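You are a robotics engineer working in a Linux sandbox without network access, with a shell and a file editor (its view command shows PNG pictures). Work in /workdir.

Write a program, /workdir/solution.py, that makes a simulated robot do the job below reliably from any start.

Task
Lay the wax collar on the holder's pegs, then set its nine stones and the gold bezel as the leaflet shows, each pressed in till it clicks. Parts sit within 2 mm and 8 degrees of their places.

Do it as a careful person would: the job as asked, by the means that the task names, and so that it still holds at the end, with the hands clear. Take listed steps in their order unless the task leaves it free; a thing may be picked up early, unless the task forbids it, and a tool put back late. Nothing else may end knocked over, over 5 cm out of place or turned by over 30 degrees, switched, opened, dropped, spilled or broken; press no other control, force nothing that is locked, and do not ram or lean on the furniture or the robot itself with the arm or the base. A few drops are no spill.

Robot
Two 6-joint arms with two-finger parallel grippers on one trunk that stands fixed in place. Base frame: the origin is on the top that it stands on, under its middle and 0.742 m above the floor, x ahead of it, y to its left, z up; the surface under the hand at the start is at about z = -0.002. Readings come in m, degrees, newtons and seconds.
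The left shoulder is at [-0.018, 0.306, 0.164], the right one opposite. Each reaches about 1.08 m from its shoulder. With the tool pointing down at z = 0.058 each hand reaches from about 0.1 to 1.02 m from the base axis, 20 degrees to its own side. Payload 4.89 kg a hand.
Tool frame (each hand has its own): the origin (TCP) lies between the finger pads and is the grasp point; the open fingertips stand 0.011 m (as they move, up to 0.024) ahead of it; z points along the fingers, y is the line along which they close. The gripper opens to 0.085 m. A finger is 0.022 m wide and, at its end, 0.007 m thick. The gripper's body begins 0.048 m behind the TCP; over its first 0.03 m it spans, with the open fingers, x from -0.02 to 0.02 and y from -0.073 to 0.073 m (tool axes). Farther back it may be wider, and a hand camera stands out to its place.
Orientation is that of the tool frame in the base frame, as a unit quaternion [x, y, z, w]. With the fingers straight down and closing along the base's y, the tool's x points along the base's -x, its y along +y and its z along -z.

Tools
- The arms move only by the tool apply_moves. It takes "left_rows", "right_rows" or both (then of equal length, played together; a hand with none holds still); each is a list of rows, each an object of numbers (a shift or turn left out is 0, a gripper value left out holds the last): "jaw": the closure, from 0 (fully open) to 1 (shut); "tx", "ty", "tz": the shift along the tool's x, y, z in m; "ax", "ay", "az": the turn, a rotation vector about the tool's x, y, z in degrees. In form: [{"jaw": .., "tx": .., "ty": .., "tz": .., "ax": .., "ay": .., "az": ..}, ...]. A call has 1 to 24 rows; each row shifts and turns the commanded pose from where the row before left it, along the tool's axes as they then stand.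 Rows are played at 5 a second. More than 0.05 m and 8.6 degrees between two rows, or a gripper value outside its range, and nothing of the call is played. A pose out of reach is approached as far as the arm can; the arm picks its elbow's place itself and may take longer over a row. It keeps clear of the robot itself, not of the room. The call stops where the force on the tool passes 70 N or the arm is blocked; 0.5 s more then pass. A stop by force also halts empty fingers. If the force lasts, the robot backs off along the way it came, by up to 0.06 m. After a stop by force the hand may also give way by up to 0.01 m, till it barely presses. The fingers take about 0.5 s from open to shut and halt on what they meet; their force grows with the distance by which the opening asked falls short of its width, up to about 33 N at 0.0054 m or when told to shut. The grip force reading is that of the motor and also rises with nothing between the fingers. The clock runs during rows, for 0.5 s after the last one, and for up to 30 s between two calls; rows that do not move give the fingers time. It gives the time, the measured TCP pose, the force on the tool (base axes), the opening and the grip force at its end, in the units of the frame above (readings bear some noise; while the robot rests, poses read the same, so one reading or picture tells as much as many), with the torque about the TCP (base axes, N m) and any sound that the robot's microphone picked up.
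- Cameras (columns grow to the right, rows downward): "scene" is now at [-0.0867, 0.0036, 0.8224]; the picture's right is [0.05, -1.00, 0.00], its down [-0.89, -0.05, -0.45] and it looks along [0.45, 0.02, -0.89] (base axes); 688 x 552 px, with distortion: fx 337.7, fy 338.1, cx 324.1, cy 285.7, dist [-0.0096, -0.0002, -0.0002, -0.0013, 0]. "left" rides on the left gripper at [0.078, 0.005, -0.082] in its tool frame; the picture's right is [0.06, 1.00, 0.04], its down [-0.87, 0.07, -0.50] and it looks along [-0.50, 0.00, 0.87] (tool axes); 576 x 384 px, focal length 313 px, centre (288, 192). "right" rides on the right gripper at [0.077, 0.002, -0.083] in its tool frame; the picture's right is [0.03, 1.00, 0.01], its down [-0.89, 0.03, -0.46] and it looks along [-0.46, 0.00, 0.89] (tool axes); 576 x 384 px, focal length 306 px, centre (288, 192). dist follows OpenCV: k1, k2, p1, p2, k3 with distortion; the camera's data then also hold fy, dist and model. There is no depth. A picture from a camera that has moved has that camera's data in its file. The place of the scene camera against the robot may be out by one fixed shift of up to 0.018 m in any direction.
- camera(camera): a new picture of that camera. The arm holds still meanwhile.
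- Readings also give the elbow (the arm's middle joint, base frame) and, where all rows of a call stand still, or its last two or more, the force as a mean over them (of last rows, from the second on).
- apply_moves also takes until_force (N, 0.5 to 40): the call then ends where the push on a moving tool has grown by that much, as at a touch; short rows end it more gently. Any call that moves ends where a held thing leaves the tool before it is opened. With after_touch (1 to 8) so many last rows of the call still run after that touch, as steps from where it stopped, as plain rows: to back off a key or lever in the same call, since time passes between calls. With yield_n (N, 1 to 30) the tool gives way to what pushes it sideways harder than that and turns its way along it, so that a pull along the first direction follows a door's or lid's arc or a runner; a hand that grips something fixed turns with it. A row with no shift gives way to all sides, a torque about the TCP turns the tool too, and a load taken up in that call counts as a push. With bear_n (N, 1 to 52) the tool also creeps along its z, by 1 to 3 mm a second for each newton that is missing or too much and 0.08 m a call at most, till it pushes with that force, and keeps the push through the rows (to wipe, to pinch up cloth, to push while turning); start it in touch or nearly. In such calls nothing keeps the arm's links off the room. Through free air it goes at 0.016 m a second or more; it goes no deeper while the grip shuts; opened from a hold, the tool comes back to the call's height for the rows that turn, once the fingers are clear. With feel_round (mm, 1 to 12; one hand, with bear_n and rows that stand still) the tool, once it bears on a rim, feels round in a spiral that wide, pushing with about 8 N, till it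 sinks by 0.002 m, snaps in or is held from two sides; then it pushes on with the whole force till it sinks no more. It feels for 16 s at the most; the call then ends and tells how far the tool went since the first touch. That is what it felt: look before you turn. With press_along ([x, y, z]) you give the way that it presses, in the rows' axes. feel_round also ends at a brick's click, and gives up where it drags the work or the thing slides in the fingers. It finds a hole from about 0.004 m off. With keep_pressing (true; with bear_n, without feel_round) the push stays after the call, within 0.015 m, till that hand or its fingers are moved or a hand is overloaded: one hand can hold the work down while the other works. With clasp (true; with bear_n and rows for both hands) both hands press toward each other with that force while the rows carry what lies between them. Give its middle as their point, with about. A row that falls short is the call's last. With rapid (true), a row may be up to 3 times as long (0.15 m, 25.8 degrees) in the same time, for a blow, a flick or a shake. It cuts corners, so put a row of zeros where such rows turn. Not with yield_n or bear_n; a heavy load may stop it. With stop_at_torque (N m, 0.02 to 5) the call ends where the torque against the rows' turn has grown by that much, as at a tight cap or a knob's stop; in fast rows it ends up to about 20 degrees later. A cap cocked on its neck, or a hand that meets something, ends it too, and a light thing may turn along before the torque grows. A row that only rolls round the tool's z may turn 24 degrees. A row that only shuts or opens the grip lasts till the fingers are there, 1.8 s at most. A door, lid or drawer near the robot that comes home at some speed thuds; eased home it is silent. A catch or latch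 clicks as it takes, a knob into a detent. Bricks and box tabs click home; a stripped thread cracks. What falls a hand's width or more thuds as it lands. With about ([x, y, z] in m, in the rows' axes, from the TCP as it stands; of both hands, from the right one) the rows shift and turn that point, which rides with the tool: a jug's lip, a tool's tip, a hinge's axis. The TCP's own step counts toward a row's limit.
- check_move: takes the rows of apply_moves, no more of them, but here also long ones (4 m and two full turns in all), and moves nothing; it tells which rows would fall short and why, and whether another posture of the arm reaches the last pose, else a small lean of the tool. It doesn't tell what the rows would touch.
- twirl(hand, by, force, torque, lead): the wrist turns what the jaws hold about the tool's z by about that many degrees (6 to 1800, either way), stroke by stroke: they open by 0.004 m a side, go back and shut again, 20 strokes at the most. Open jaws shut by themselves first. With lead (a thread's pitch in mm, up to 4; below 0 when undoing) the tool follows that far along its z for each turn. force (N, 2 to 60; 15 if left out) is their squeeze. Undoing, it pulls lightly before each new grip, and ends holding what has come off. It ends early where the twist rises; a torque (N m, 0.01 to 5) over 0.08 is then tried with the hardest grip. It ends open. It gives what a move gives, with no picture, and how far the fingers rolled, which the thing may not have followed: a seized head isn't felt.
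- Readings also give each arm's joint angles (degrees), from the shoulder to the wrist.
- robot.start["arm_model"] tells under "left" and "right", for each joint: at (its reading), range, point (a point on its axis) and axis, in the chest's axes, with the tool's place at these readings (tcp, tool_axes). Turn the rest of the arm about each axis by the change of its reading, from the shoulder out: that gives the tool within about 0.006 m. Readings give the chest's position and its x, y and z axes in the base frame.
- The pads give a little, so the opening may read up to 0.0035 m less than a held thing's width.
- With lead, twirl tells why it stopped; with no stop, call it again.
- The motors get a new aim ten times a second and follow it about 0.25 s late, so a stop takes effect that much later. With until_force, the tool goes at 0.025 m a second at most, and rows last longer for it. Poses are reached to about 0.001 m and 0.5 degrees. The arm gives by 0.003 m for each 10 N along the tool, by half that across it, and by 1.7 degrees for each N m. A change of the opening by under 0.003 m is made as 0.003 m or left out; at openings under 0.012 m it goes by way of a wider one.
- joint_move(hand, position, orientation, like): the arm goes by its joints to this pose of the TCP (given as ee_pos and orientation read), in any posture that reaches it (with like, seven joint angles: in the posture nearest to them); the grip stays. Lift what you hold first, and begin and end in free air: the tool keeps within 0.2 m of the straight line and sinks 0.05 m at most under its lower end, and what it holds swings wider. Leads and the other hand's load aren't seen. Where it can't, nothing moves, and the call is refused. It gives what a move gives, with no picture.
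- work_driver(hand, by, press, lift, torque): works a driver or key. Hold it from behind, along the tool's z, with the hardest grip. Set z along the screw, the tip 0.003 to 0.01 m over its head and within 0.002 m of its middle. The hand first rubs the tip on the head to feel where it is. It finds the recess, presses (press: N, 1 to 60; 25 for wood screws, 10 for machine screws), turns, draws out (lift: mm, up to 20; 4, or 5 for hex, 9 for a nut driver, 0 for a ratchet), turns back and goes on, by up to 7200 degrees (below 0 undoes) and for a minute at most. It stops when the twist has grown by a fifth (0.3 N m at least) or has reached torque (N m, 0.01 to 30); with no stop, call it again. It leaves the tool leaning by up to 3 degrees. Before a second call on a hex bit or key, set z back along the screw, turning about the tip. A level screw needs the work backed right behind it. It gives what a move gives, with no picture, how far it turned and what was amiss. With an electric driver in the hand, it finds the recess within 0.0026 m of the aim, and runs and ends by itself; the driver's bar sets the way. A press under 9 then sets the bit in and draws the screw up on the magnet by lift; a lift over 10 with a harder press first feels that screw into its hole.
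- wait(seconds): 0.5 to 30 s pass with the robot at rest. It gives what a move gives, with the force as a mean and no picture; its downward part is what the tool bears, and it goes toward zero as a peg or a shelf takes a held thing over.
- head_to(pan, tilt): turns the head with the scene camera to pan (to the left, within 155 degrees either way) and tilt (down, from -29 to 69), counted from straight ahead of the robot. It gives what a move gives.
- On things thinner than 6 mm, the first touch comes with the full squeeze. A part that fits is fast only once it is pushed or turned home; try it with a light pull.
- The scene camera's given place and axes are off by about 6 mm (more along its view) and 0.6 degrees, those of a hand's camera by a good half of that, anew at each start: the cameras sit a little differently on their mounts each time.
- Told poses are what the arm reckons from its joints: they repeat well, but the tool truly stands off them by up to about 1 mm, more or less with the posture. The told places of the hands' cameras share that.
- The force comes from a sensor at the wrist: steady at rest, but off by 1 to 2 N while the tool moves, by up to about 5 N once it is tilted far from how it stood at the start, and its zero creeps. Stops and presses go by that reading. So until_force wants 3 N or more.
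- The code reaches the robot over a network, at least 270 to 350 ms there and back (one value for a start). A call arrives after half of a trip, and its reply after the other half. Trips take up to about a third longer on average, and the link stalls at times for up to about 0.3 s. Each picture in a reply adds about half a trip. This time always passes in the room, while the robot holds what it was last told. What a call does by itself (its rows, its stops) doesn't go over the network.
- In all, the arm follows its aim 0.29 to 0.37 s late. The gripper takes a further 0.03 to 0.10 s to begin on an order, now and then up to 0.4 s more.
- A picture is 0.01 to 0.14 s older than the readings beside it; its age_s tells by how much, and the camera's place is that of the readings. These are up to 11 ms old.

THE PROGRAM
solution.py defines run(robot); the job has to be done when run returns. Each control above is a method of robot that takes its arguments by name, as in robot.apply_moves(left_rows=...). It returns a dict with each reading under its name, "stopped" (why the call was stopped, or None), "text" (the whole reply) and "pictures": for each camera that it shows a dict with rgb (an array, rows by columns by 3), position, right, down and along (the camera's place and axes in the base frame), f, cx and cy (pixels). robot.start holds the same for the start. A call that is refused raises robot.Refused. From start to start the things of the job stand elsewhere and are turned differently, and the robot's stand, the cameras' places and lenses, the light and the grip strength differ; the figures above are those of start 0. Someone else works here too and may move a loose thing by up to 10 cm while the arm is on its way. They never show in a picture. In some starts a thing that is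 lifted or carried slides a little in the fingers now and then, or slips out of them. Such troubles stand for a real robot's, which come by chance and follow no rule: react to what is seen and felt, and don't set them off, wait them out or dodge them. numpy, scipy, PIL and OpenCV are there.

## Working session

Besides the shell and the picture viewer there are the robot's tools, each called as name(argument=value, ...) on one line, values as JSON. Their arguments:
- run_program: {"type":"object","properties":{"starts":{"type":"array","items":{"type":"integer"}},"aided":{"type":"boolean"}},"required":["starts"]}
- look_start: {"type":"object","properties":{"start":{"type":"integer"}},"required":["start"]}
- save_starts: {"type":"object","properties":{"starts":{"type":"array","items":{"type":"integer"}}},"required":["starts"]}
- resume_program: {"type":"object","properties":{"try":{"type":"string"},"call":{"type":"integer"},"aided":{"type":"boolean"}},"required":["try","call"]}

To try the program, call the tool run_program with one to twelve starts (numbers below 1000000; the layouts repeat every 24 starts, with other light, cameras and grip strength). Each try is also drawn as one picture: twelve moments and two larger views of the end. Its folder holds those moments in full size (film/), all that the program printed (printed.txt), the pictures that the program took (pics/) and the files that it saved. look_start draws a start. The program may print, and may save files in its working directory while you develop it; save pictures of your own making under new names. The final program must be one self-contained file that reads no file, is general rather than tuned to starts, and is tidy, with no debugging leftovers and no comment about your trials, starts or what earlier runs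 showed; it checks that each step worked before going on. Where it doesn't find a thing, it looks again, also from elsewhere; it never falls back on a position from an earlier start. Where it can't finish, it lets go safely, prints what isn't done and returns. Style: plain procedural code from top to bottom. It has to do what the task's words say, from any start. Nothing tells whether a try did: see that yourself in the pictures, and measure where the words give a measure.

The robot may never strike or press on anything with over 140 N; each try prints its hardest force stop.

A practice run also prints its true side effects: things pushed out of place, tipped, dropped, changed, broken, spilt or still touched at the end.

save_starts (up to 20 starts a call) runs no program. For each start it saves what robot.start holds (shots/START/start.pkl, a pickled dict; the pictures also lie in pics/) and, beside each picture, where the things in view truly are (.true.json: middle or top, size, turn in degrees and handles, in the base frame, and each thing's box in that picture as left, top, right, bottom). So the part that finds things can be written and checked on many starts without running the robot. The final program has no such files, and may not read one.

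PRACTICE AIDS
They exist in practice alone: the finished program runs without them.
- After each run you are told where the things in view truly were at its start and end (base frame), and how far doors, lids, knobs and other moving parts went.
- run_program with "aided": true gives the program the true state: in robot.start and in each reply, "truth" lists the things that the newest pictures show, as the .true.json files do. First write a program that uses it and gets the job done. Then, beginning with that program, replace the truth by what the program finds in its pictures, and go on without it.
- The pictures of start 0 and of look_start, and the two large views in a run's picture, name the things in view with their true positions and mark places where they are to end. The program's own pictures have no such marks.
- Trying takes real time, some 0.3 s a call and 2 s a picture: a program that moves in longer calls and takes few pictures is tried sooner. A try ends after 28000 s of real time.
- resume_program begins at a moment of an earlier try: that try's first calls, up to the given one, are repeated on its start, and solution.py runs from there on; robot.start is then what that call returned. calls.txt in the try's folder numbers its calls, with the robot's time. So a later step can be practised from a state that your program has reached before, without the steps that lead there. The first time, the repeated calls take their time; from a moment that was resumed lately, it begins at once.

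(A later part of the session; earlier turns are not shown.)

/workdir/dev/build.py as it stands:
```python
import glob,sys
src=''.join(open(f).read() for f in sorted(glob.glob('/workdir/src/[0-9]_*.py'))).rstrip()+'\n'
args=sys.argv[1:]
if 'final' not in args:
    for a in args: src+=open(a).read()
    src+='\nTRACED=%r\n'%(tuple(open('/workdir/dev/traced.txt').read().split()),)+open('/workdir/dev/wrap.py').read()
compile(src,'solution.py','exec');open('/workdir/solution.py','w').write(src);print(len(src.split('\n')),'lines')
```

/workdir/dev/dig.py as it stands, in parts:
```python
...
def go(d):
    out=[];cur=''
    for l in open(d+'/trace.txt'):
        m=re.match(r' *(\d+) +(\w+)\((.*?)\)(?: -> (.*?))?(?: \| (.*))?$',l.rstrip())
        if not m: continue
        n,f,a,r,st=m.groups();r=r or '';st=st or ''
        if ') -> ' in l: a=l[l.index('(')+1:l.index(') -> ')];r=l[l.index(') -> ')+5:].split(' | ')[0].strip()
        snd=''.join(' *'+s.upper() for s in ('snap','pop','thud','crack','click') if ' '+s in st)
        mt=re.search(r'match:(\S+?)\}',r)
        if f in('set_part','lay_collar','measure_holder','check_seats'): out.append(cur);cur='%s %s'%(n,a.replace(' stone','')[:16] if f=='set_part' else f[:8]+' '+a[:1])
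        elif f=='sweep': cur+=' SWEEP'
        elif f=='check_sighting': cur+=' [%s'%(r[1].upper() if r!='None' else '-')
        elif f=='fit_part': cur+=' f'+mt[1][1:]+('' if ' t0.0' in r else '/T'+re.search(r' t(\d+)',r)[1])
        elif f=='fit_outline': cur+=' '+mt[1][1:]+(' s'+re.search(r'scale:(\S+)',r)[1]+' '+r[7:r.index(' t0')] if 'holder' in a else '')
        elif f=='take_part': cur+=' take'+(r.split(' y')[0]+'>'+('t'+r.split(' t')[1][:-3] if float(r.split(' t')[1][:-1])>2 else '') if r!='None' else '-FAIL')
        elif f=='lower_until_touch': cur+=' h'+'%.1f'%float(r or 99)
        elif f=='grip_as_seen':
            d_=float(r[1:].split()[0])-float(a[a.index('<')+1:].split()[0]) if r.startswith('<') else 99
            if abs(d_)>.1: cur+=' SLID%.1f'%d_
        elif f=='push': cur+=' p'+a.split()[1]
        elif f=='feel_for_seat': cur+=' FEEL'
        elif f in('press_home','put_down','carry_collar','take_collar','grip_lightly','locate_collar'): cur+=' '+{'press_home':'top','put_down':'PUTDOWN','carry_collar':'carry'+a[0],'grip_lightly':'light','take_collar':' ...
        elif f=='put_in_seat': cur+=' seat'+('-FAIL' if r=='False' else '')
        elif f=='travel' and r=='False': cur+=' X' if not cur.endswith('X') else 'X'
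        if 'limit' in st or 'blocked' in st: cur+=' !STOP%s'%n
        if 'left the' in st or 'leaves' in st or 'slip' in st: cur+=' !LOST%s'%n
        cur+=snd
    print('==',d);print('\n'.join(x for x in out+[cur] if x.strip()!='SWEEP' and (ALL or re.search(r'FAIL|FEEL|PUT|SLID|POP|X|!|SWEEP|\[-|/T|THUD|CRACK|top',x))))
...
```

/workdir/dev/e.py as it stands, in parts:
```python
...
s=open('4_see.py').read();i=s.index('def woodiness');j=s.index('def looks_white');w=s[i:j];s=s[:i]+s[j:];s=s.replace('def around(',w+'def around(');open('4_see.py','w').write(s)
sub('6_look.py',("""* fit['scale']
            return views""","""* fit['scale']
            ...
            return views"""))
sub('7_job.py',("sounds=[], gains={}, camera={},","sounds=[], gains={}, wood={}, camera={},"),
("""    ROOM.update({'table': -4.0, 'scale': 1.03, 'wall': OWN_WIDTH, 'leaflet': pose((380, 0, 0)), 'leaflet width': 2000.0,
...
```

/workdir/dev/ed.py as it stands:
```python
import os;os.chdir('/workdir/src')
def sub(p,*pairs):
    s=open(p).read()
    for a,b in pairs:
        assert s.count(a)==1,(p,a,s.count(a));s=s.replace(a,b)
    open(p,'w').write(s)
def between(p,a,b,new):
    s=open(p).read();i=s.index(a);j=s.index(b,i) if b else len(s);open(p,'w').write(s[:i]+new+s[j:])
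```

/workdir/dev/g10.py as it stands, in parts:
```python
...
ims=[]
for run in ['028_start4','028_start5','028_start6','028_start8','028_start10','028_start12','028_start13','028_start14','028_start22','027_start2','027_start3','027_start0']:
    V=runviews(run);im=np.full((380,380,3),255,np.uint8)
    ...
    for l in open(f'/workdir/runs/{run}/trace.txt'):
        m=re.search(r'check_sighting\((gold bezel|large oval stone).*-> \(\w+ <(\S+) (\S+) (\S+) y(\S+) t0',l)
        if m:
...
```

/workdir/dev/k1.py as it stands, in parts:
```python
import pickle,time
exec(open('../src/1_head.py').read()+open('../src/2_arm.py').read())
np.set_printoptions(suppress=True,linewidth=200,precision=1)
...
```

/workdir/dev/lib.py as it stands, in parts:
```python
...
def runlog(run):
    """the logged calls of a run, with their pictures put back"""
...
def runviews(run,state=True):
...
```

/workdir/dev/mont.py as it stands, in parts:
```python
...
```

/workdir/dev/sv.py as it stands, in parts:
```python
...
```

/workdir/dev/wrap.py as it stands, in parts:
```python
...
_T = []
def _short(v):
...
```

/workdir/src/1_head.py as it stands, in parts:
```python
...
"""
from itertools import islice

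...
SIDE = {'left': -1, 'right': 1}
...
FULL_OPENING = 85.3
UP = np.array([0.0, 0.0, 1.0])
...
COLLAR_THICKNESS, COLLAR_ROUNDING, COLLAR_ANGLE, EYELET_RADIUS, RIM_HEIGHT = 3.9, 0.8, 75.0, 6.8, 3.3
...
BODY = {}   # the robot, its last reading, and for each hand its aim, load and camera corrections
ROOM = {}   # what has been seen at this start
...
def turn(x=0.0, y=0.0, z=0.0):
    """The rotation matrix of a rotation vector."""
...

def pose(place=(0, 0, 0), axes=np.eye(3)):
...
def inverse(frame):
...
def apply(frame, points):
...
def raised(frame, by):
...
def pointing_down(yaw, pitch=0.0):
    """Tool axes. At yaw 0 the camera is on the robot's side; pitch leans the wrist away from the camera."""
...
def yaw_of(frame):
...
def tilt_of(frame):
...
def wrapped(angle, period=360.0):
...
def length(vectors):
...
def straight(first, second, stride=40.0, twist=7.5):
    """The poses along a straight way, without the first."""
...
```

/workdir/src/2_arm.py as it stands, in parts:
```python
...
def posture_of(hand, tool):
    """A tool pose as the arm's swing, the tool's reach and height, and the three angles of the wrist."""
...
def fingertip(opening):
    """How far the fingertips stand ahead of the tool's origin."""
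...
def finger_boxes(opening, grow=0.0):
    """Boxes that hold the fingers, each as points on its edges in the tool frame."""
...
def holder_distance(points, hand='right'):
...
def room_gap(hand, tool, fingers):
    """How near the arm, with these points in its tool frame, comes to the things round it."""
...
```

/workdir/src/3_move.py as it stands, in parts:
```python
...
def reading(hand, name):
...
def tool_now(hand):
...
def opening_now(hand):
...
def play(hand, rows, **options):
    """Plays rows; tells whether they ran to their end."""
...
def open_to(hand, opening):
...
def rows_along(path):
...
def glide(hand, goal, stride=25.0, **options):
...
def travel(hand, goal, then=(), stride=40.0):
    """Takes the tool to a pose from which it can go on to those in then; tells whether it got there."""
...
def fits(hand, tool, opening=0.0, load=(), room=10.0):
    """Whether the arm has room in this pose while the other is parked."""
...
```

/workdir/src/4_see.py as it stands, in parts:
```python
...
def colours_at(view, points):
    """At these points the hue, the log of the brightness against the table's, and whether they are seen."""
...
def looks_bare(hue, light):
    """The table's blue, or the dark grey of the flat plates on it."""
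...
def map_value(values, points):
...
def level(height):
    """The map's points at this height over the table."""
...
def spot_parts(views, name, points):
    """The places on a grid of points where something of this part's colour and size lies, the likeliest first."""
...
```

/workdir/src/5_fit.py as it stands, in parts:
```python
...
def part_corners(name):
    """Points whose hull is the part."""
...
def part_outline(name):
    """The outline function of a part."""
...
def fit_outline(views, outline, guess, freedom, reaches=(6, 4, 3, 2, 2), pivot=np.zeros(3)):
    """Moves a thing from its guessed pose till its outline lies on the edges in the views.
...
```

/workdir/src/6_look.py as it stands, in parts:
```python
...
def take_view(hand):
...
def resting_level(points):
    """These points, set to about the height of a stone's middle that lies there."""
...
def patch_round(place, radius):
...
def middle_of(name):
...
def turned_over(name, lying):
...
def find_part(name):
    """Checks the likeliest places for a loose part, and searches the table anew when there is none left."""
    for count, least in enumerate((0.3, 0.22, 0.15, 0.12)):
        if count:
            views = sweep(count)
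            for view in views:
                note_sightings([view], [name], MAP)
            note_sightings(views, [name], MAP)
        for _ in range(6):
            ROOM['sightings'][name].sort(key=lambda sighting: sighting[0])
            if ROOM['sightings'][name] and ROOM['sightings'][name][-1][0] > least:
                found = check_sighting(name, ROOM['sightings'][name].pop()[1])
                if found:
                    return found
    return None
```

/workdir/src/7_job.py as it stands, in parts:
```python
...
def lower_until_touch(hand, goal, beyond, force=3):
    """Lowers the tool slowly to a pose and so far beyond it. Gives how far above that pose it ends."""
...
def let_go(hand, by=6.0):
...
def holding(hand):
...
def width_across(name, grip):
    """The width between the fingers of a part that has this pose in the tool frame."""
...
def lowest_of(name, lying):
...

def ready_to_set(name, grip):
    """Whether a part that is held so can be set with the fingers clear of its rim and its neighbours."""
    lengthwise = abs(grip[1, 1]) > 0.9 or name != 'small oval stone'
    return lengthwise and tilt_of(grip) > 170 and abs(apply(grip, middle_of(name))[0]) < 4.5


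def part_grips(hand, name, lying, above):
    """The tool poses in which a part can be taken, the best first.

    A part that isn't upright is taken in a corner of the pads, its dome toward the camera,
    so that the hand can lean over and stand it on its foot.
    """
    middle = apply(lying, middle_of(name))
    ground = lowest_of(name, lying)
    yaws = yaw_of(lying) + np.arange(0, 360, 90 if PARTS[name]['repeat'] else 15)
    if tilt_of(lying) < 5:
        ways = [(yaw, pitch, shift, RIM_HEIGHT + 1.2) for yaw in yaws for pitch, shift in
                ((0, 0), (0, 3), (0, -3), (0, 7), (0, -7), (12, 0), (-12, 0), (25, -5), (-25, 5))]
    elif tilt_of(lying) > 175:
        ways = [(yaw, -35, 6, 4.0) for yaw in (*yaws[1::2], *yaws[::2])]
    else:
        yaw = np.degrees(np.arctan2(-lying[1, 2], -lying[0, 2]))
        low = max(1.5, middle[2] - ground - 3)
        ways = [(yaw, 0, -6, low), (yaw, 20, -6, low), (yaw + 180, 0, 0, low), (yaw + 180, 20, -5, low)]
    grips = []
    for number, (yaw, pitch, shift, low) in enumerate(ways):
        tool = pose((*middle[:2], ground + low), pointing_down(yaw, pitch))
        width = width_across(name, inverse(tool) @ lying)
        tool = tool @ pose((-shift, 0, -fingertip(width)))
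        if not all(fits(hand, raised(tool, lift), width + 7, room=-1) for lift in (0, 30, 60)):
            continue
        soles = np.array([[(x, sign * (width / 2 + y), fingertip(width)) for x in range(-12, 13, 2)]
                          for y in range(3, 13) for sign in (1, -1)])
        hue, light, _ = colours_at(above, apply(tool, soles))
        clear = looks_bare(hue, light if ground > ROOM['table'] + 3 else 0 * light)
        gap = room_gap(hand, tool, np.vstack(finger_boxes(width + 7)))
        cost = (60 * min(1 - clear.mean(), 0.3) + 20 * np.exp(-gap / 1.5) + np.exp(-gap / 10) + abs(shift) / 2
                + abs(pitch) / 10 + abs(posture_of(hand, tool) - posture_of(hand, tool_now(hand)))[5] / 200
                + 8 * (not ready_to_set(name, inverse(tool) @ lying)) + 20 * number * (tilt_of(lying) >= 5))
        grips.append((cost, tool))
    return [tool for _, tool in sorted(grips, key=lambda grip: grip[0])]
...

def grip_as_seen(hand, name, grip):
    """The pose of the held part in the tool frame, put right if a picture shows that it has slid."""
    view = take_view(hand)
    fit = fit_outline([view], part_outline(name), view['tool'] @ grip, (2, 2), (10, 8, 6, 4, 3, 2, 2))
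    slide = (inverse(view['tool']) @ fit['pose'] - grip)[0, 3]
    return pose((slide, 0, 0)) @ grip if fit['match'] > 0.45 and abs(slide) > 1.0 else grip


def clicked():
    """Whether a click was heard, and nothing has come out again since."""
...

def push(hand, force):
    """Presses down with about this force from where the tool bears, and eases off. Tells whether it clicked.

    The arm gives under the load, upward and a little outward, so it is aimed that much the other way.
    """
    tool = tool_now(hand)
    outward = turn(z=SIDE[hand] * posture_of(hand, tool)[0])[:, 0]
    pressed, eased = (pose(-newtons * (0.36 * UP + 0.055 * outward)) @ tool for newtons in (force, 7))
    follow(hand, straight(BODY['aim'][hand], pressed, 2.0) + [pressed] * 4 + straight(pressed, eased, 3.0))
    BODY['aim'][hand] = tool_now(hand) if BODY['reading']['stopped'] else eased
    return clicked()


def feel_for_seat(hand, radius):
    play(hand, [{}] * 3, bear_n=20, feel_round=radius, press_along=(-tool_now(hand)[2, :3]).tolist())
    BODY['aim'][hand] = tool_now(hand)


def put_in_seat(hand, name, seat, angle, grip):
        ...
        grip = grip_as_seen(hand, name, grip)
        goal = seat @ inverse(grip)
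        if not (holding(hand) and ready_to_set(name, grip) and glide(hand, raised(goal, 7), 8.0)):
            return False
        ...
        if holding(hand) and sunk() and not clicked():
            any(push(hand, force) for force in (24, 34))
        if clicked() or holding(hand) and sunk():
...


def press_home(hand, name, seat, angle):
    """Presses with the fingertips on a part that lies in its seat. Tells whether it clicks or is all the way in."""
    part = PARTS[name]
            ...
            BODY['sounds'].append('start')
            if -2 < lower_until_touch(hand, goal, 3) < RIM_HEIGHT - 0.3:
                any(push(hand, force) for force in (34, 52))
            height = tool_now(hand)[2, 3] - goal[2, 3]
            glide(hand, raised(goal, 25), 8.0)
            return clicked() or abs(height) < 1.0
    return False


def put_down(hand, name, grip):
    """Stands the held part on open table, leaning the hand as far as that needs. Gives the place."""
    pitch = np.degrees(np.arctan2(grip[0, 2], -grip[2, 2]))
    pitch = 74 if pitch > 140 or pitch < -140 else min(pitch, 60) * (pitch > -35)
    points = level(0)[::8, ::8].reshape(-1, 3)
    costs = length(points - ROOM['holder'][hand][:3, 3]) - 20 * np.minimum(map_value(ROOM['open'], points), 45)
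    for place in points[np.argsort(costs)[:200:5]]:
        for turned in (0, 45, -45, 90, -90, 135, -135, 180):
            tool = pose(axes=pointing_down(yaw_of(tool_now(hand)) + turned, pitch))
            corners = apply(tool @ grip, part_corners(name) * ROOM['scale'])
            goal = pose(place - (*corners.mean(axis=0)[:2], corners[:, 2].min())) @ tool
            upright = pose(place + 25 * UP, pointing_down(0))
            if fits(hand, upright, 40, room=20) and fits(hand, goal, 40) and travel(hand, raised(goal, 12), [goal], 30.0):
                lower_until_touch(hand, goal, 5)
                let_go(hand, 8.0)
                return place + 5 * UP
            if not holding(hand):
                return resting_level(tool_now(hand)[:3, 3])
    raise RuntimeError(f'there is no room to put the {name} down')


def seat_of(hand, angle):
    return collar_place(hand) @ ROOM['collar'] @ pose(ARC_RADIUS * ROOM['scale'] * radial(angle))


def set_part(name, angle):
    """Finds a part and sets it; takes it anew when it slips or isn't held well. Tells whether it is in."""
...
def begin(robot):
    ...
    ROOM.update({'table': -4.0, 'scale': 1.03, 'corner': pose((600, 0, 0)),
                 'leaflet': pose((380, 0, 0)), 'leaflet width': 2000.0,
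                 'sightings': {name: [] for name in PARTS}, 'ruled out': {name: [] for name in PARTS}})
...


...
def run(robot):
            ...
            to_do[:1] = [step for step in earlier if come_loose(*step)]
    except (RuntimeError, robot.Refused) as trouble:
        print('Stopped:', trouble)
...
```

View /workdir/start0/pics/000_scene.png

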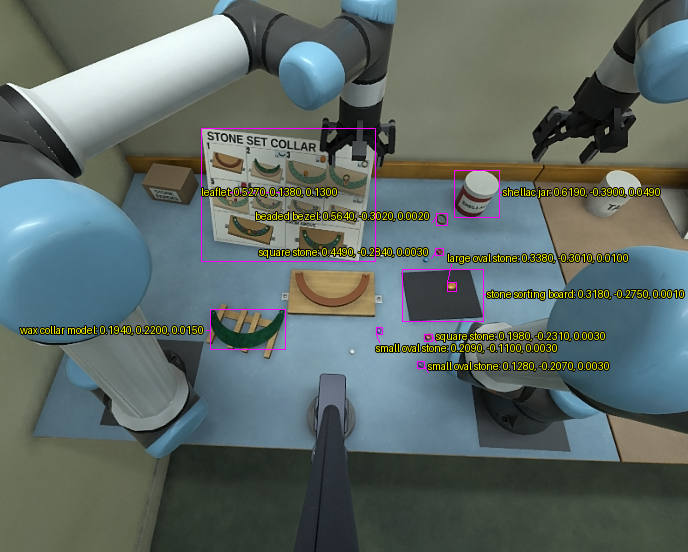

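```bash
cd /workdir/runs; grep -h -A3 "feel_for_seat" 02[0-8]*/trace.txt | cut -c1-200 | head -50; cat 032_start22/printed.txt | head -30; cat 029_start22/printed.txt | head -30
```

```text
 439   feel_for_seat(right 3) -> None | <325.0 93.6 58.8 y21.8 t0.1> F[0.2, -0.3, 0.1] op11.2 g33.0 snap d): it sank and bears again, or is held from two
 440  open_to(right 16.20) -> None | <325.1 93.7 59.2 y21.8 t0.2> F[0.3, -0.1, 0.3] op15.5 g0.1  
 441  glide(right <325.0 93.6 88.8 y21.8 t0.1> 8.00) -> True | <324.7 93.7 89.4 y21.8 t0.2> F[0.8, 0.4, -0.4] op15.5 g0.1  
 442 travel(right <99.4 -130.2 700.0 y-0.0 t0.0>) -> True | <99.6 -129.5 700.5 y0.1 t0.1> F[-0.3, 0.0, 0.2] op15.5 g0.1  
--
 269   feel_for_seat(right 3) -> None | <264.5 50.7 58.1 y-85.7 t2.4> F[0.4, -0.9, -0.2] op16.3 g62.9 snap d): it sank and bears again, or is held from two
 270  open_to(right 21.30) -> None | <264.7 51.1 58.9 y-85.7 t2.4> F[0.6, -0.5, 0.2] op21.1 g0.1  
 271  glide(right <264.5 50.7 88.1 y-85.7 t2.4> 8.00) -> True | <264.6 51.0 89.1 y-85.7 t2.4> F[0.4, -0.5, -0.2] op21.1 g0.1  
 272  press_home(right small oval stone <266.0 49.5 29.2 y-85.8 t0.0> 37.45) -> True
--
 319   feel_for_seat(left 3) -> None | <257.0 156.7 58.5 y94.6 t1.5> F[-0.1, 1.0, 2.2] op16.3 g62.6 snap ): it sank and bears again, or is held from two 
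 320  open_to(left 21.30) -> None | <256.8 156.6 58.5 y94.6 t1.5> F[-0.3, 1.2, 0.2] op21.1 g0.0  
 321  glide(left <257.0 156.7 88.5 y94.6 t1.5> 8.00) -> True | <256.1 156.9 87.9 y94.6 t1.5> F[-0.4, 0.3, -0.1] op21.1 g0.0  
 322 set_part(round stone 53.70) -> True
--
 344   feel_for_seat(left 3) -> None | <283.8 34.1 58.6 y-31.8 t0.2> F[-0.3, 0.6, 0.1] op12.7 g62.6 snap ): it sank and bears again, or is held from two 
 345  open_to(left 17.70) -> None | <284.0 34.1 59.1 y-31.8 t0.3> F[-0.2, 0.6, 0.2] op18.0 g0.0  
 346  glide(left <283.8 34.1 88.6 y-31.8 t0.2> 8.00) -> True | <284.3 34.1 89.2 y-31.7 t0.2> F[0.1, 0.6, 0.2] op18.0 g0.1  
 347  press_home(left round stone <285.6 33.1 29.3 y-85.7 t0.0> 53.70) -> True
--
 452   feel_for_seat(left 3) -> None | <304.6 22.9 58.4 y-16.7 t1.9> F[-0.7, 0.9, 1.8] op11.2 g62.8 snap ): it sank and bears again, or is held from two 
 453  open_to(left 16.20) -> None | <304.6 22.9 58.5 y-16.7 t1.9> F[0.0, 0.8, 0.7] op16.1 g0.1  
 454  glide(left <304.6 22.9 88.4 y-16.7 t1.9> 8.00) -> True | <304.3 23.1 88.5 y-16.7 t1.9> F[0.2, 0.1, 0.2] op16.1 g0.1  
 455  press_home(left small round stone <306.8 23.5 29.3 y-85.7 t0.0> 68.80) -> True
--
 301   feel_for_seat(left 3) -> None | <301.0 -47.5 53.1 y-33.4 t0.2> F[0.4, 0.0, 2.4] op13.7 g64.8 snap ): it sank and bears again, or is held from two 
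 302  open_to(left 18.70) -> None | <301.0 -47.5 53.1 y-33.4 t0.2> F[0.6, 0.2, 1.1] op18.8 g0.0  
 303  glide(left <301.0 -47.5 83.1 y-33.4 t0.2> 8.00) -> True | <300.8 -47.5 83.0 y-33.4 t0.2> F[0.4, 0.4, 0.7] op18.8 g0.1  
 304  press_home(left round stone <301.1 -49.0 23.9 y-87.2 t0.0> 53.70) -> True
--
 357   feel_for_seat(right 3) -> None | <321.4 -58.8 52.3 y-18.8 t1.8> F[1.1, 0.6, 1.5] op11.5 g64.8 snap d): it sank and bears again, or is held from two
 358  open_to(right 16.50) -> None | <321.4 -58.8 52.3 y-18.8 t1.8> F[0.9, -0.1, 0.0] op16.5 g0.0  
 359  glide(right <321.4 -58.8 82.3 y-18.8 t1.8> 8.00) -> True | <321.1 -59.1 81.9 y-18.8 t1.8> F[0.6, 0.1, -0.4] op16.5 g0.0  
 360  press_home(right small round stone <323.5 -59.5 23.3 y-87.1 t0.0> 68.80) -> True
--
 308   feel_for_seat(right 3) -> None | <272.6 11.5 54.8 y0.9 t1.5> F[-0.1, -0.3, 1.2] op28.0 g33.0  d): it sank and bears again, or is held from two
 309   push(right 24) -> False | <272.7 11.3 54.4 y0.9 t1.3> F[-0.7, -1.4, 5.8] op28.0 g32.9  
 310   push(right 34) -> False | <272.9 11.1 53.9 y0.9 t1.1> F[-1.1, 2.1, 5.9] op28.4 g32.8  
 311  open_to(right 33.40) -> None | <272.6 11.1 55.5 y0.9 t1.1> F[-0.4, -0.1, 5.8] op33.2 g0.1  
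--
 333   feel_for_seat(left 3) -> None | <294.2 87.4 60.2 y39.5 t0.5> F[-1.5, -0.8, 2.1] op13.2 g66.3 snap ): it sank and bears again, or is held from two 
 334  open_to(left 18.20) -> None | <294.1 87.4 60.1 y39.5 t0.5> F[-1.5, -0.7, 0.7] op17.6 g0.0  
 335  glide(left <294.2 87.4 90.2 y39.5 t0.5> 8.00) -> True | <294.0 87.4 90.0 y39.5 t0.5> F[-1.3, -0.6, 0.1] op17.6 g0.0  
 336 set_part(small round stone 68.80) -> True
--
 412   feel_for_seat(left 3) -> None | <313.8 100.4 59.8 y24.5 t0.2> F[-1.1, -1.8, 2.4] op11.2 g66.4 snap ): it sank and bears again, or is held from two 
 413  open_to(left 16.20) -> None | <313.7 100.5 59.8 y24.5 t0.2> F[-1.4, -1.4, 0.7] op16.4 g0.1  
 414  glide(left <313.8 100.4 89.8 y24.5 t0.2> 8.00) -> True | <313.7 100.8 89.7 y24.5 t0.2> F[-1.5, -1.0, 0.3] op16.4 g0.0  
 415 travel(left <99.4 130.2 700.0 y0.0 t0.0>) -> True | <99.4 131.2 700.0 y0.1 t0.0> F[-1.5, -1.1, 1.0] op16.4 g0.1  
--
280.0 thud 0.0252
None None taken
283.8 None 0.0252
calls 6 pictures 1 snaps 0 clock 278.0 cpu 0
3 [0.1, -0.1, -0.1] [-1.7, 1.0, 8.1] [-1.73, 1.04, 8.08] [0.14, -0.03, 0.0] 27.6  
6 [0.2, -0.1, -0.2] [-3.2, 3.1, 15.8] [-3.0, 2.9, 15.81] [0.15, -0.01, -0.02] 28.0  
9 [0.3, -0.1, -0.4] [-4.5, 5.0, 23.8] [-4.37, 4.7, 23.43] [0.19, 0.06, -0.03] 28.4  
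12 [0.4, -0.2, -0.5] [-5.2, 5.9, 28.9] [-5.31, 5.97, 28.79] [0.26, 0.12, -0.03] 28.4  
15 [0.6, -0.3, -0.7] [-6.8, 7.6, 36.6] [-6.65, 7.71, 36.5] [0.3, 0.15, -0.03] 28.8  
18 [0.3, 0.1, -1.7] [-8.5, 9.9, 42.5] [-8.64, 10.04, 42.17] [0.3, 0.22, 0.03] 27.6 snap 
21 [0.4, 0.1, -1.8] [-8.6, 10.9, 48.8] [-8.61, 10.86, 48.88] [0.29, 0.25, 0.02] 28.0  
up [0.7, 0.0, 0.5] [0.0, -0.5, -0.1] [-0.23, -0.47, -0.01] [0.07, 0.01, 0.01] 29.3  stopped in row 10 (left hand): the held thing left the tool; the commanded pose 
bear 30 [0.8, -0.3, -1.5] [-2.9, 4.7, 28.3] [-3.47, 4.98, 24.6] [0.11, 0.16, 0.03] 26.7  
bear 52 [1.3, -0.3, -1.7] [-6.9, 10.2, 53.2] [-6.09, 9.84, 49.43] [0.25, 0.38, 0.02] 28.0  
rest [1.3, -0.4, -1.7] [-6.6, 10.2, 53.4] [-6.63, 10.29, 53.42] [0.22, 0.39, 0.03] 28.0  
calls 12 pictures 0 snaps 1 clock 377.6 cpu 0
```

```bash
cd /workdir/runs; cat 033_start22/printed.txt | head -40; cat 030_start8/printed.txt 031_start8/printed.txt | cut -c1-220 | head -50
```

```text
(354.6, None, 0.0586, 28.1) 363.8 None 0.0586 28.5
(365.0, None, 0.0585, 31.4) 374.2 None 0.0585 31.3
(375.4, None, 0.0585, 31.2) 384.6 None 0.0585 31.2
(385.8, None, 0.0585, 33.4) 394.9 None 0.0585 33.2
(396.1, None, 0.0585, 32.9) 405.4 None 0.0585 33.4
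(406.5, None, 0.0585, 35.8) 415.7 None 0.0585 35.9
(416.9, None, 0.0585, 35.8) 426.1 None 0.0585 35.7
(427.3, None, 0.0583, 38.3) 436.5 None 0.0583 38.5
(437.7, None, 0.0583, 38.4) 446.9 None 0.0583 38.2
(448.7, 'snap', 0.0576, 39.5) 457.9 None 0.0576 39.4
calls 21 pictures 0 snaps 1 clock 352.8 cpu 0
3 [0.0, -0.1, -0.1] [-2.8, 1.3, 8.5] [-2.71, 1.36, 8.57] [0.08, -0.08, 0.01] 0.0  
6 [0.1, -0.1, -0.2] [-4.5, 2.7, 17.5] [-4.55, 2.83, 17.42] [0.11, -0.01, 0.01] 0.0  
9 [0.1, -0.1, -0.3] [-6.3, 4.3, 25.9] [-6.38, 4.34, 26.1] [0.14, 0.05, 0.0] 0.0  
12 [0.2, -0.2, -0.4] [-8.2, 5.6, 34.8] [-8.15, 5.77, 34.76] [0.18, 0.1, 0.0] 0.0  
15 [0.4, -0.4, -0.5] [-9.4, 6.8, 43.5] [-9.37, 6.84, 43.07] [0.2, 0.15, -0.02] 0.0  
18 [0.4, -0.3, -0.2] [-9.5, 7.1, 35.5] [-17.32, 12.28, 71.87] [0.16, 0.17, -0.01] 0.0  stopped in row 4 (left hand): the force on the tool passed its limit at 76 N (th
up [0.4, -0.3, 0.2] [-1.1, 0.1, -0.1] [-1.08, 0.15, 0.37] [-0.02, -0.17, 0.01] 0.0  
bear 30 [0.8, -0.5, -0.7] [-7.3, 5.2, 28.9] [-6.52, 4.65, 25.8] [0.13, 0.05, 0.01] 0.0  
bear 52 [1.2, -0.8, 0.4] [-0.9, 1.1, 0.1] [-10.53, 7.75, 44.94] [-0.17, -0.14, 0.03] 0.0  stopped in row 4 (left hand): the force on the tool passed its limit at 108 N (t
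rest [0.8, -0.5, 0.0] [-0.5, 0.3, 2.6] [-0.3, 0.61, 2.76] [-0.08, -0.12, 0.01] 0.0  
calls 11 pictures 0 snaps 1 clock 638.9 cpu 0
0 0 0 0.0 [-1.5, -0.4, 2.1] [0.01, -0.21, 0.0] z0.0 op0.0   limit at 83 N (
0 0 0 -0.1 [-12.0, 9.3, 52.3] [0.09, 0.13, 0.0] z-0.7 op0.0  
0 0 1 0.1 [-11.9, 9.3, 52.1] [0.1, 0.12, -0.01] z-0.8 op0.0  
0 0 -1 0.0 [-11.7, 8.7, 52.0] [0.19, 0.24, -0.01] z-0.6 op0.0  
0 0 2 -0.0 [-11.4, 9.4, 51.9] [0.04, 0.18, 0.0] z-0.8 op0.0  
0 0 -2 0.0 [-11.1, 8.1, 51.9] [0.28, 0.29, 0.0] z-0.6 op0.0  
0 0 3.5 -0.1 [-11.2, 9.1, 52.2] [0.06, 0.17, -0.01] z-0.7 op0.0  
0 0 -3.5 0.0 [-11.4, 8.6, 51.9] [0.25, 0.28, 0.02] z-0.8 op0.0  
0 0 5 0.3 [-10.8, 8.7, 52.4] [0.03, 0.12, -0.03] z-0.8 op0.0  
0 4 0 0.1 [-9.7, 6.3, 51.1] [0.29, 0.06, 0.03] z-0.6 op0.0  
0 4 3.5 0.1 [-9.5, 6.0, 50.7] [0.13, -0.12, 0.04] z-0.8 op0.0  
0 -4 3.5 0.1 [-11.1, 9.8, 51.9] [-0.04, 0.34, -0.08] z-1.0 op0.0  
0 0 0 0.1 [-11.2, 9.7, 52.1] [0.07, 0.26, 0.01] z-0.5 op0.0  
0 0 3.5 -0.0 [-10.3, 8.2, 57.7] [0.01, 0.16, -0.02] z-0.8 op0.0  
0 0 -3.5 0.1 [-10.8, 8.8, 51.3] [0.23, 0.38, 0.0] z-0.7 op0.0  
3 0 0 0.1 [-10.7, 8.4, 51.9] [0.22, 0.3, -0.03] z-0.6 op0.0  
5 0 0 -0.5 [-8.5, 6.3, 51.1] [0.25, 0.27, 0.02] z-1.3 op6.8  
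calls 72 pictures 0 snaps 1 clock 790.8 cpu 0
```

```bash
cd /workdir/dev && cat > e5.py <<'EOF'
from ed import *
f='7_job.py'
between(f,'def ready_to_set','def grip_as_seen','''def ready_to_set(name, grip):
    """Whether a part that is held so can be set with the fingers clear of its rim and its neighbours."""
    crosswise, lengthwise = np.abs(grip[1, :2]) > 0.99
    square_on = lengthwise or crosswise and name != 'small oval stone' or not PARTS[name]['repeat']
    return square_on and tilt_of(grip) > 170 and abs(apply(grip, middle_of(name))[0]) < 4.5


def grip_ways(name, lying):
    """Ways to take a part: the tool's yaw and pitch, the part's place along the pads, their height, and a cost.

    A part that isn't upright is taken in a corner of the pads, its dome toward the camera,
    so that the hand can lean over and stand it on its foot.
    """
    yaws = yaw_of(lying) + np.arange(0, 360, 15)
    if tilt_of(lying) < 5:
        return [(yaw, pitch, shift, RIM_HEIGHT + 1.2, abs(shift) / 2 + abs(pitch) / 10) for yaw in yaws
                for pitch, shift in ((0, 0), (0, 3), (0, -3), (0, 7), (0, -7), (12, 0), (-12, 0), (25, -5), (-25, 5))]
    if tilt_of(lying) > 170:
        low = 4.0
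        righting = [(yaw, -35, 6, low, 10 * (k % 2)) for k, yaw in enumerate(yaws[::6] + 90)]
    else:
        low = max(1.5, apply(lying, middle_of(name))[2] - lowest_of(name, lying) - 3)
        yaw = np.degrees(np.arctan2(-lying[1, 2], -lying[0, 2]))
        righting, yaws = [(yaw, 0, -6, low, 0), (yaw, 20, -6, low, 15)], yaw + np.arange(0, 360, 15)
    return righting + [(yaw, pitch, shift, low, 25 + abs(wrapped(yaw - yaws[0], 180)) / 6) for yaw in yaws
                       for pitch, shift in ((0, 0), (0, 6), (0, -6), (20, -5), (-20, 5))]


def clear_share(view, points):
    """The share of these points just over the ground at which nothing lies."""
    hue, light, _ = colours_at(view, points)
    on_plate = points[..., 2].min() > ROOM['table'] + 7
    taken = [length((points - place)[..., :2]) < PARTS[name]['half'][1] + 2
             for name in PARTS for place in ROOM['ruled out'][name]]
    return np.where(holder_distance(points) < 7, ~np.any(taken, axis=0), looks_bare(hue, light * on_plate)).mean()


def part_grips(hand, name, lying, above):
    """The tool poses in which a part can be taken, the best first."""
    middle, ground = apply(lying, middle_of(name)), lowest_of(name, lying)
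    grips = []
    for yaw, pitch, shift, low, cost in grip_ways(name, lying):
        tool = pose((*middle[:2], ground + low), pointing_down(yaw, pitch))
        width = width_across(name, inverse(tool) @ lying)
        tool = tool @ pose((-shift, 0, -fingertip(width)))
        if not all(fits(hand, raised(tool, lift), width + 7, room=-1) for lift in (0, 30, 60)):
            continue
        soles = np.array([[(x, sign * (width / 2 + y), fingertip(width)) for x in range(-12, 13, 2)]
                          for y in range(3, 13) for sign in (1, -1)])
        gap = room_gap(hand, tool, np.vstack(finger_boxes(width + 7)))
        roll = abs(posture_of(hand, tool) - posture_of(hand, tool_now(hand)))[5]
        misses = sum(length((tool - other)[:3, 3]) < 8 and abs(tool[:, 1] @ other[:, 1]) > 0.9
                     for other in ROOM['failed grips'])
        cost += 60 * min(1 - clear_share(above, apply(tool, soles)), 0.3) + 20 * np.exp(-gap / 1.5) + np.exp(-gap / 10)
        grips.append((cost + roll / 200 + 10 * misses + 8 * (not ready_to_set(name, inverse(tool) @ lying)), tool))
    return [tool for _, tool in sorted(grips, key=lambda grip: grip[0])]


def take_part(hand, name, lying, above):
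    """Picks a part up, after feeling with the open fingers how high it lies. Gives its pose in the tool, or None.

    A stone that seems to hover by the height of its dome is standing on that.
    """
    for goal in part_grips(hand, name, lying, above)[:12]:
        grip = inverse(goal) @ lying
        width = width_across(name, grip)
        if abs(opening_now(hand) - width - 7) > 1.5:
            open_to(hand, width + 7)
        if travel(hand, raised(goal, 22), [raised(goal, -5)]):
            break
    else:
        return None
    freedom = (0.4, 0.4, 0.2, 0, 0, 1.5 * bool(PARTS[name]['repeat']))
    fit = fit_outline([take_view(hand)], part_outline(name), lying, freedom, (4, 3, 2, 2))
    lying, goal = fit['pose'], fit['pose'] @ inverse(grip)
    if fit['match'] > 0.45 and glide(hand, raised(goal, 9), 8.0) and lower_until_touch(hand, goal, 10) < 2:
        ground = apply(tool_now(hand), [(x, 0, fingertip(opening_now(hand))) for x in (-11, 11)])[:, 2].min()
        error, dome = ground - lowest_of(name, lying), PARTS[name]['dome']
        if dome and tilt_of(lying) < 5 and abs(error + dome) < 1.3:
            glide(hand, raised(goal, 22), 8.0)
            return take_part(hand, name, turned_over(name, lying), above)
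        if abs(error) < 2 or 0 < error and ground < ROOM['table'] + 1.5:
            lying, goal = raised(lying, error), raised(goal, error)
        glide(hand, goal, 5.0)
        open_to(hand, 0)
        grip = inverse(tool_now(hand)) @ lying
        if -3 < width - opening_now(hand) < (3 if ready_to_set(name, grip) else 8):
            glide(hand, raised(BODY['aim'][hand], 25), 8.0)
            if holding(hand):
                return pose((0, -apply(grip, middle_of(name))[1], 0)) @ grip
    ROOM['failed grips'].append(goal)
    let_go(hand)
    return None


''')
between(f,'def push(','def feel_for_seat','''def push(hand, forces):
    """Presses down from where the tool bears, with these forces in turn till it clicks, and eases off.

    The arm gives under the load, upward and a little outward, so it is aimed that much the other way.
    """
    def bear(force):
        goal = pose(-force * give) @ tool
        ended = play(hand, rows_along([BODY['aim'][hand]] + straight(BODY['aim'][hand], goal, 2.0)) + [{}] * 3)
        BODY['aim'][hand] = goal if ended else tool_now(hand)
        return ended

    tool, lacking = tool_now(hand), 0.0
    give = 0.36 * UP + 0.055 * turn(z=SIDE[hand] * posture_of(hand, tool)[0])[:, 0]
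    for force in forces:
        if not bear(force + lacking):
            return
        if clicked():
            break
        lacking = np.clip(lacking + force - reading(hand, 'ft_force')[2], -8, 16)
    bear(7)


''')
sub(f,("any(push(hand, force) for force in (24, 34))","push(hand, (24, 34))"),
("""            if -2 < lower_until_touch(hand, goal, 3) < RIM_HEIGHT - 0.3:
                any(push(hand, force) for force in (34, 52))
""","""            if -2 < lower_until_touch(hand, goal, 3) < RIM_HEIGHT - 0.3 and not clicked():
                push(hand, (28, 38) if part['dome'] else (36, 43, 50, 57))
"""),
("return clicked() or abs(height) < 1.0","return clicked() or 'snap' in BODY['sounds'] and abs(height) < 0.9"),
("Tells whether it clicks or is all the way in.","Tells whether it clicks or has stayed in."),
("'leaflet width': 2000.0,","'leaflet width': 2000.0, 'failed grips': [],"),
("except (RuntimeError, robot.Refused) as trouble:","except Exception as trouble:"))
sub('6_look.py',("(0.3, 0.22, 0.15, 0.12)","(0.25, 0.2, 0.15, 0.12)"))
EOF
python e5.py; cat > t9.py <<'EOF'
from lib import *
V=runviews('028_start22')
for v in V:
    if 160<v['n']<185:
        seat=seat_of(v['hand'],0);p=apply(seat,middle_of('gold bezel'))
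        print(v['n'],[(round(s,2),(q-p).round().tolist()) for s,q in spot_parts([v],'gold bezel',resting_level(patch_round(p,70)))[:3]])
EOF
python t9.py; grep -h "lower_until_touch" ../runs/02[478]*/trace.txt | grep " 8)" | awk '{print $NF}' | sort -n | awk '{printf "%s ",$1} END{print ""}' | fold -w 200 | head -12
```

```text
174 [(0.44, [-6.0, -61.0, -14.0]), (0.4, [2.0, 4.0, 1.0]), (0.38, [-22.0, 58.0, -14.0])]
177 [(0.44, [-10.0, -52.0, -14.0]), (0.41, [1.0, 0.0, 1.0]), (0.23, [-16.0, 51.0, -14.0])]
180 [(0.44, [11.0, 4.0, 1.0]), (0.22, [48.0, -65.0, 1.0]), (0.13, [38.0, 67.0, 1.0])]
183 [(0.13, [24.0, -14.0, -14.0])]
-7.45 -6.33 -6.29 -6.09 -5.94 -5.86 -5.84 -5.78 -5.74 -5.50 -5.49 -5.49 -5.48 -5.43 -5.42 -5.38 -5.36 -5.35 -5.34 -5.32 -5.30 -5.21 -5.21 -5.17 -5.17 -5.16 -5.13 -5.11 -5.10 -5.05 -5.04 -4.98 -4.98 -4
.97 -4.93 -4.90 -4.85 -4.84 -4.80 -4.79 -4.78 -4.78 -4.78 -4.76 -4.74 -4.73 -4.71 -4.71 -4.70 -4.70 -4.69 -4.68 -4.68 -4.66 -4.65 -4.64 -4.61 -4.61 -4.59 -4.57 -4.54 -4.53 -4.53 -4.51 -4.50 -4.50 -4.4
9 -4.48 -4.48 -4.47 -4.47 -4.47 -4.46 -4.45 -4.44 -4.44 -4.44 -4.43 -4.42 -4.38 -4.38 -4.38 -4.37 -4.36 -4.35 -4.35 -4.33 -4.32 -4.31 -4.30 -4.29 -4.29 -4.29 -4.28 -4.28 -4.27 -4.27 -4.25 -4.25 -4.24 
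-4.24 -4.22 -4.21 -4.20 -4.19 -4.19 -4.19 -4.18 -4.17 -4.17 -4.17 -4.17 -4.16 -4.15 -4.12 -4.10 -4.10 -4.09 -4.09 -4.08 -4.07 -4.06 -4.06 -4.04 -4.04 -4.04 -4.04 -4.03 -4.02 -4.02 -4.01 -4.00 -3.99 -3
.97 -3.95 -3.95 -3.93 -3.93 -3.92 -3.90 -3.87 -3.85 -3.82 -3.82 -3.78 -3.78 -3.77 -3.76 -3.76 -3.75 -3.74 -3.73 -3.71 -3.66 -3.66 -3.64 -3.64 -3.62 -3.61 -3.60 -3.59 -3.58 -3.52 -3.45 -3.41 -3.25 -3.1
9 -2.77 -2.66 -2.49 -2.31 -2.30 -2.21 -2.19 -2.15 -2.11 -1.99 -1.94 -1.79 -1.69 -1.62 -1.62 -1.56 -1.56 -1.54 -1.52 -1.48 -1.48 -1.40 -1.36 -1.32 -1.24 -1.23 -1.22 -1.15 -0.70 0.47 0.48 0.67 2.27 3.52
 10.24 10.41 
```

```bash
cd /workdir/dev && cat > e6.py <<'EOF'
from ed import *
f='7_job.py'
sub(f,("""        low = 4.0
        righting = [(yaw, -35, 6, low, 10 * (k % 2)) for k, yaw in enumerate(yaws[::6] + 90)]
""","""        low, every = 4.0, 6 if PARTS[name]['repeat'] else 1
        righting = [(yaw + 90, -35, 6, low, 10 * (k % 2)) for k, yaw in enumerate(yaws[::every])]
"""))
between(f,'def put_down','def seat_of','''def put_down(hand, name, grip):
    """Stands the held part on open table, leaning the hand as far as that needs and there is room for.

    Gives the place near which it lies.
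    """
    lean = np.degrees(np.arctan2(grip[0, 2], -grip[2, 2]))
    lean = (62 if PARTS[name]['dome'] else 74) if abs(lean) > 130 else min(lean, 60) * (lean > -35)
    points = level(0)[::12, ::12].reshape(-1, 3)
    costs = length(points - ROOM['holder'][hand][:3, 3]) - 20 * np.minimum(map_value(ROOM['open'], points), 45)
    places = [place for place in points[np.argsort(costs)[:150]]
              if fits(hand, pose(place + 25 * UP, pointing_down(0)), 40, room=20)]
    for share, place, turned in product((1, 0.9, 0.75, 0), places, sorted(range(-150, 181, 30), key=abs)):
        tool = pose(axes=pointing_down(yaw_of(tool_now(hand)) + turned, share * lean))
        corners = apply(tool @ grip, part_corners(name) * ROOM['scale'])
        goal = pose(place - (*corners.mean(axis=0)[:2], corners[:, 2].min())) @ tool
        if fits(hand, goal, 40, room=4) and fits(hand, raised(goal, 12), 40, room=14):
            if travel(hand, raised(goal, 12), [goal], 30.0):
                lower_until_touch(hand, goal, 5)
                let_go(hand, 8.0)
                return place + 5 * UP
        if not holding(hand):
            return resting_level(tool_now(hand)[:3, 3])
    raise RuntimeError(f'there is no room to put the {name} down')


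''')
sub('1_head.py',("from itertools import islice","from itertools import islice, product"))
EOF
python e6.py; grep -n "take_part\|set_part\|check_sighting" ../runs/028_start5/trace.txt | sed -n 1,14p | cut -c1-220; cat t8.py
```

```text
100: 115 set_part(large oval stone 0.00) -> True
101: 115  check_sighting(large oval stone [442.0, -356.0, 7.36]) -> (right <440.5 -354.5 -0.7 y-153.7 t0.0> view)
108: 121  take_part(right large oval stone <440.5 -354.5 -0.7 y-153.7 t0.0> view) -> <-0.2 -0.0 27.7 y90.1 t0.1>
129: 140 set_part(gold bezel 0.00) -> True
130: 140  check_sighting(gold bezel [422.0, -138.0, 7.36]) -> (right <423.5 -139.5 -0.7 y136.1 t0.0> view)
138: 147  take_part(right gold bezel <423.5 -139.5 -0.7 y136.1 t0.0> view) -> <-0.7 0.0 27.5 y-179.9 t0.1>
160: 166 set_part(square stone 20.20) -> True
161: 166  check_sighting(square stone [158.0, -56.0, 7.36]) -> (right <157.9 -55.5 -0.4 y57.6 t0.0> view)
169: 173  take_part(right square stone <157.9 -55.5 -0.4 y57.6 t0.0> view) -> <-0.4 0.0 28.5 y-89.9 t0.1>
189: 190 set_part(square stone -20.20) -> False
190: 190  check_sighting(square stone [228.0, -12.0, 7.36]) -> (right <229.2 -10.8 -0.3 y47.6 t0.0> view)
198: 197  take_part(right square stone <229.2 -10.8 -0.3 y47.6 t0.0> view) -> None
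199: 197  check_sighting(square stone [229.16, -10.84, 4.08]) -> (right <229.1 -10.6 -0.5 y48.0 t0.0> view)
206: 203  take_part(right square stone <229.1 -10.6 -0.5 y48.0 t0.0> view) -> None
from sv import *
from ba import finger_mask
import warnings;warnings.simplefilter('ignore')
ims=[]
X,Y=np.meshgrid(np.arange(850,-150,-3.),np.arange(800,-750,-3.),indexing='ij')
for s in(0,1,5,9,10,13,15,19,22):
    V=load(runname(s))[:8];T=truths(s);z=min([t['foot_top_z'][0] for t in T]+[0]) if T else -.005
    st=[]
    for v in V:
        P=np.dstack([X/1e3,Y/1e3,0*X+z]);uv=proj(v,P).astype(np.float32)-.5;uv[(P-v['c'])@v['R'][:,2]<0]=-9
        im=v['rgb'][...,::-1].astype(np.float32);im[finger_mask(v)>0]=np.nan
        st.append(cv2.remap(im,uv[...,0],uv[...,1],cv2.INTER_LINEAR,borderValue=(np.nan,)*3))
    im=np.clip(np.nan_to_num(np.nanmedian(st,0))*1.3,0,255).astype(np.uint8)
    for x in range(-100,900,100):
        for y in range(-700,800,100): cv2.circle(im,(int((800-y)/3),int((850-x)/3)),2 if x==0 or y==0 else 1,(0,0,255),-1)
    ims.append(im)
mont(ims,'../view/a.png',3,1.15)
```

```bash
cd /workdir/dev && cat > t9.py <<'EOF'
from lib import *
V=runviews('028_start5');ROOM['failed grips']=[]
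v=[v for v in V if v['n']>190][0]
L=runlog('028_start5');BODY['reading']=[l for l in L[:197] if l[0]=='apply_moves'][-1][2]
ly=pose((229.2,-10.8,-0.3),turn(z=47.6))
t=time.time();G=part_grips('right','square stone',ly,v);print(time.time()-t,len(G),yaw_of(ROOM['holder']['right']))
for g in G[:8]: print(yaw_of(g).round(),tilt_of(g).round(),(inverse(g)@ly)[:3,3],room_gap('right',g,np.vstack(finger_boxes(24))).round(1),ready_to_set('square stone',inverse(g)@ly))
for tl_ in (90,180,30):
    l2=pose((229.2,-10.8,6.5),turn(z=47.6)@turn(y=tl_))@pose(-middle_of('square stone'))
    G=part_grips('right','square stone',l2,v);print(tl_,len(G),[(yaw_of(g).round(),tilt_of(g).round()) for g in G[:4]])
EOF
python t9.py
```

```text
0.4132883548736572 12 -93.77950561403581
3.0 180.0 [-7.    0.   28.26] 4.4 False
-177.0 180.0 [ 7.    0.   28.26] 4.4 False
-12.0 180.0 [-7.    0.   28.26] 3.5 False
168.0 180.0 [ 7.    0.   28.26] 3.5 False
3.0 180.0 [-3.    0.   28.26] 1.0 False
-177.0 180.0 [ 3.    0.   28.26] 1.0 False
-12.0 180.0 [-3.    0.   28.26] 0.3 False
168.0 180.0 [ 3.    0.   28.26] 0.3 False
90 8 [(np.float64(3.0), np.float64(180.0)), (np.float64(-177.0), np.float64(180.0)), (np.float64(-12.0), np.float64(180.0)), (np.float64(168.0), np.float64(180.0))]
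180 10 [(np.float64(3.0), np.float64(180.0)), (np.float64(-177.0), np.float64(180.0)), (np.float64(-12.0), np.float64(180.0)), (np.float64(168.0), np.float64(180.0))]
30 6 [(np.float64(3.0), np.float64(180.0)), (np.float64(-177.0), np.float64(180.0)), (np.float64(-12.0), np.float64(180.0)), (np.float64(168.0), np.float64(180.0))]
```

```bash
cd /workdir/dev && cat > x6.py <<'EOF'
_set_part, _put_in_seat, _follow = set_part, put_in_seat, follow
_arm = [0, 0]; _rng = []
def set_part(name, angle):
    if not _rng: _rng.append(np.random.default_rng(int(BODY['robot'].start['pictures']['left']['rgb'].sum()) % 100000 + SEED))
    _arm[0] = int(_rng[0].random() < SHARE)
    ok = _set_part(name, angle)
    if not ok: print('FAILED', name, angle, len(BODY['robot'].log))
    return True
def put_in_seat(*a):
    _arm[1], _arm[0] = _arm[0], 0
    try: return _put_in_seat(*a)
    finally: _arm[1] = 0
def follow(hand, path, **o):
    if _arm[1] and len(path) > 2:
        _arm[1] = 0
        k = int(len(path) * _rng[0].uniform(0.55, 1.1)) + 1
        rows = rows_along([BODY['aim'][hand]] + path)[:k]
        rows[max(0, len(rows) - _rng[0].integers(1, 3))]['jaw'] = float(1 - (opening_now(hand) + 5) / FULL_OPENING)
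        play(hand, rows + [{}, {}]); BODY['aim'][hand] = tool_now(hand)
        _T.append('%4d  drop() -> %s' % (len(BODY['robot'].log), _short(tool_now(hand))))
        open_to(hand, 0)
        return False
    return _follow(hand, path, **o)
SEED, SHARE = 0, 0.5
EOF
python - <<'EOF'
s=open('/workdir/dev/dig.py').read()
s=s.replace("        elif f=='sweep'","        elif f=='drop': cur+=' DROP'+n\n        elif f=='sweep'").replace("cur+=' p'+a.split()[1]","cur+=' p'")
open('/workdir/dev/dig.py','w').write(s)
EOF
python build.py x6.py
```

```text
1539 lines
```

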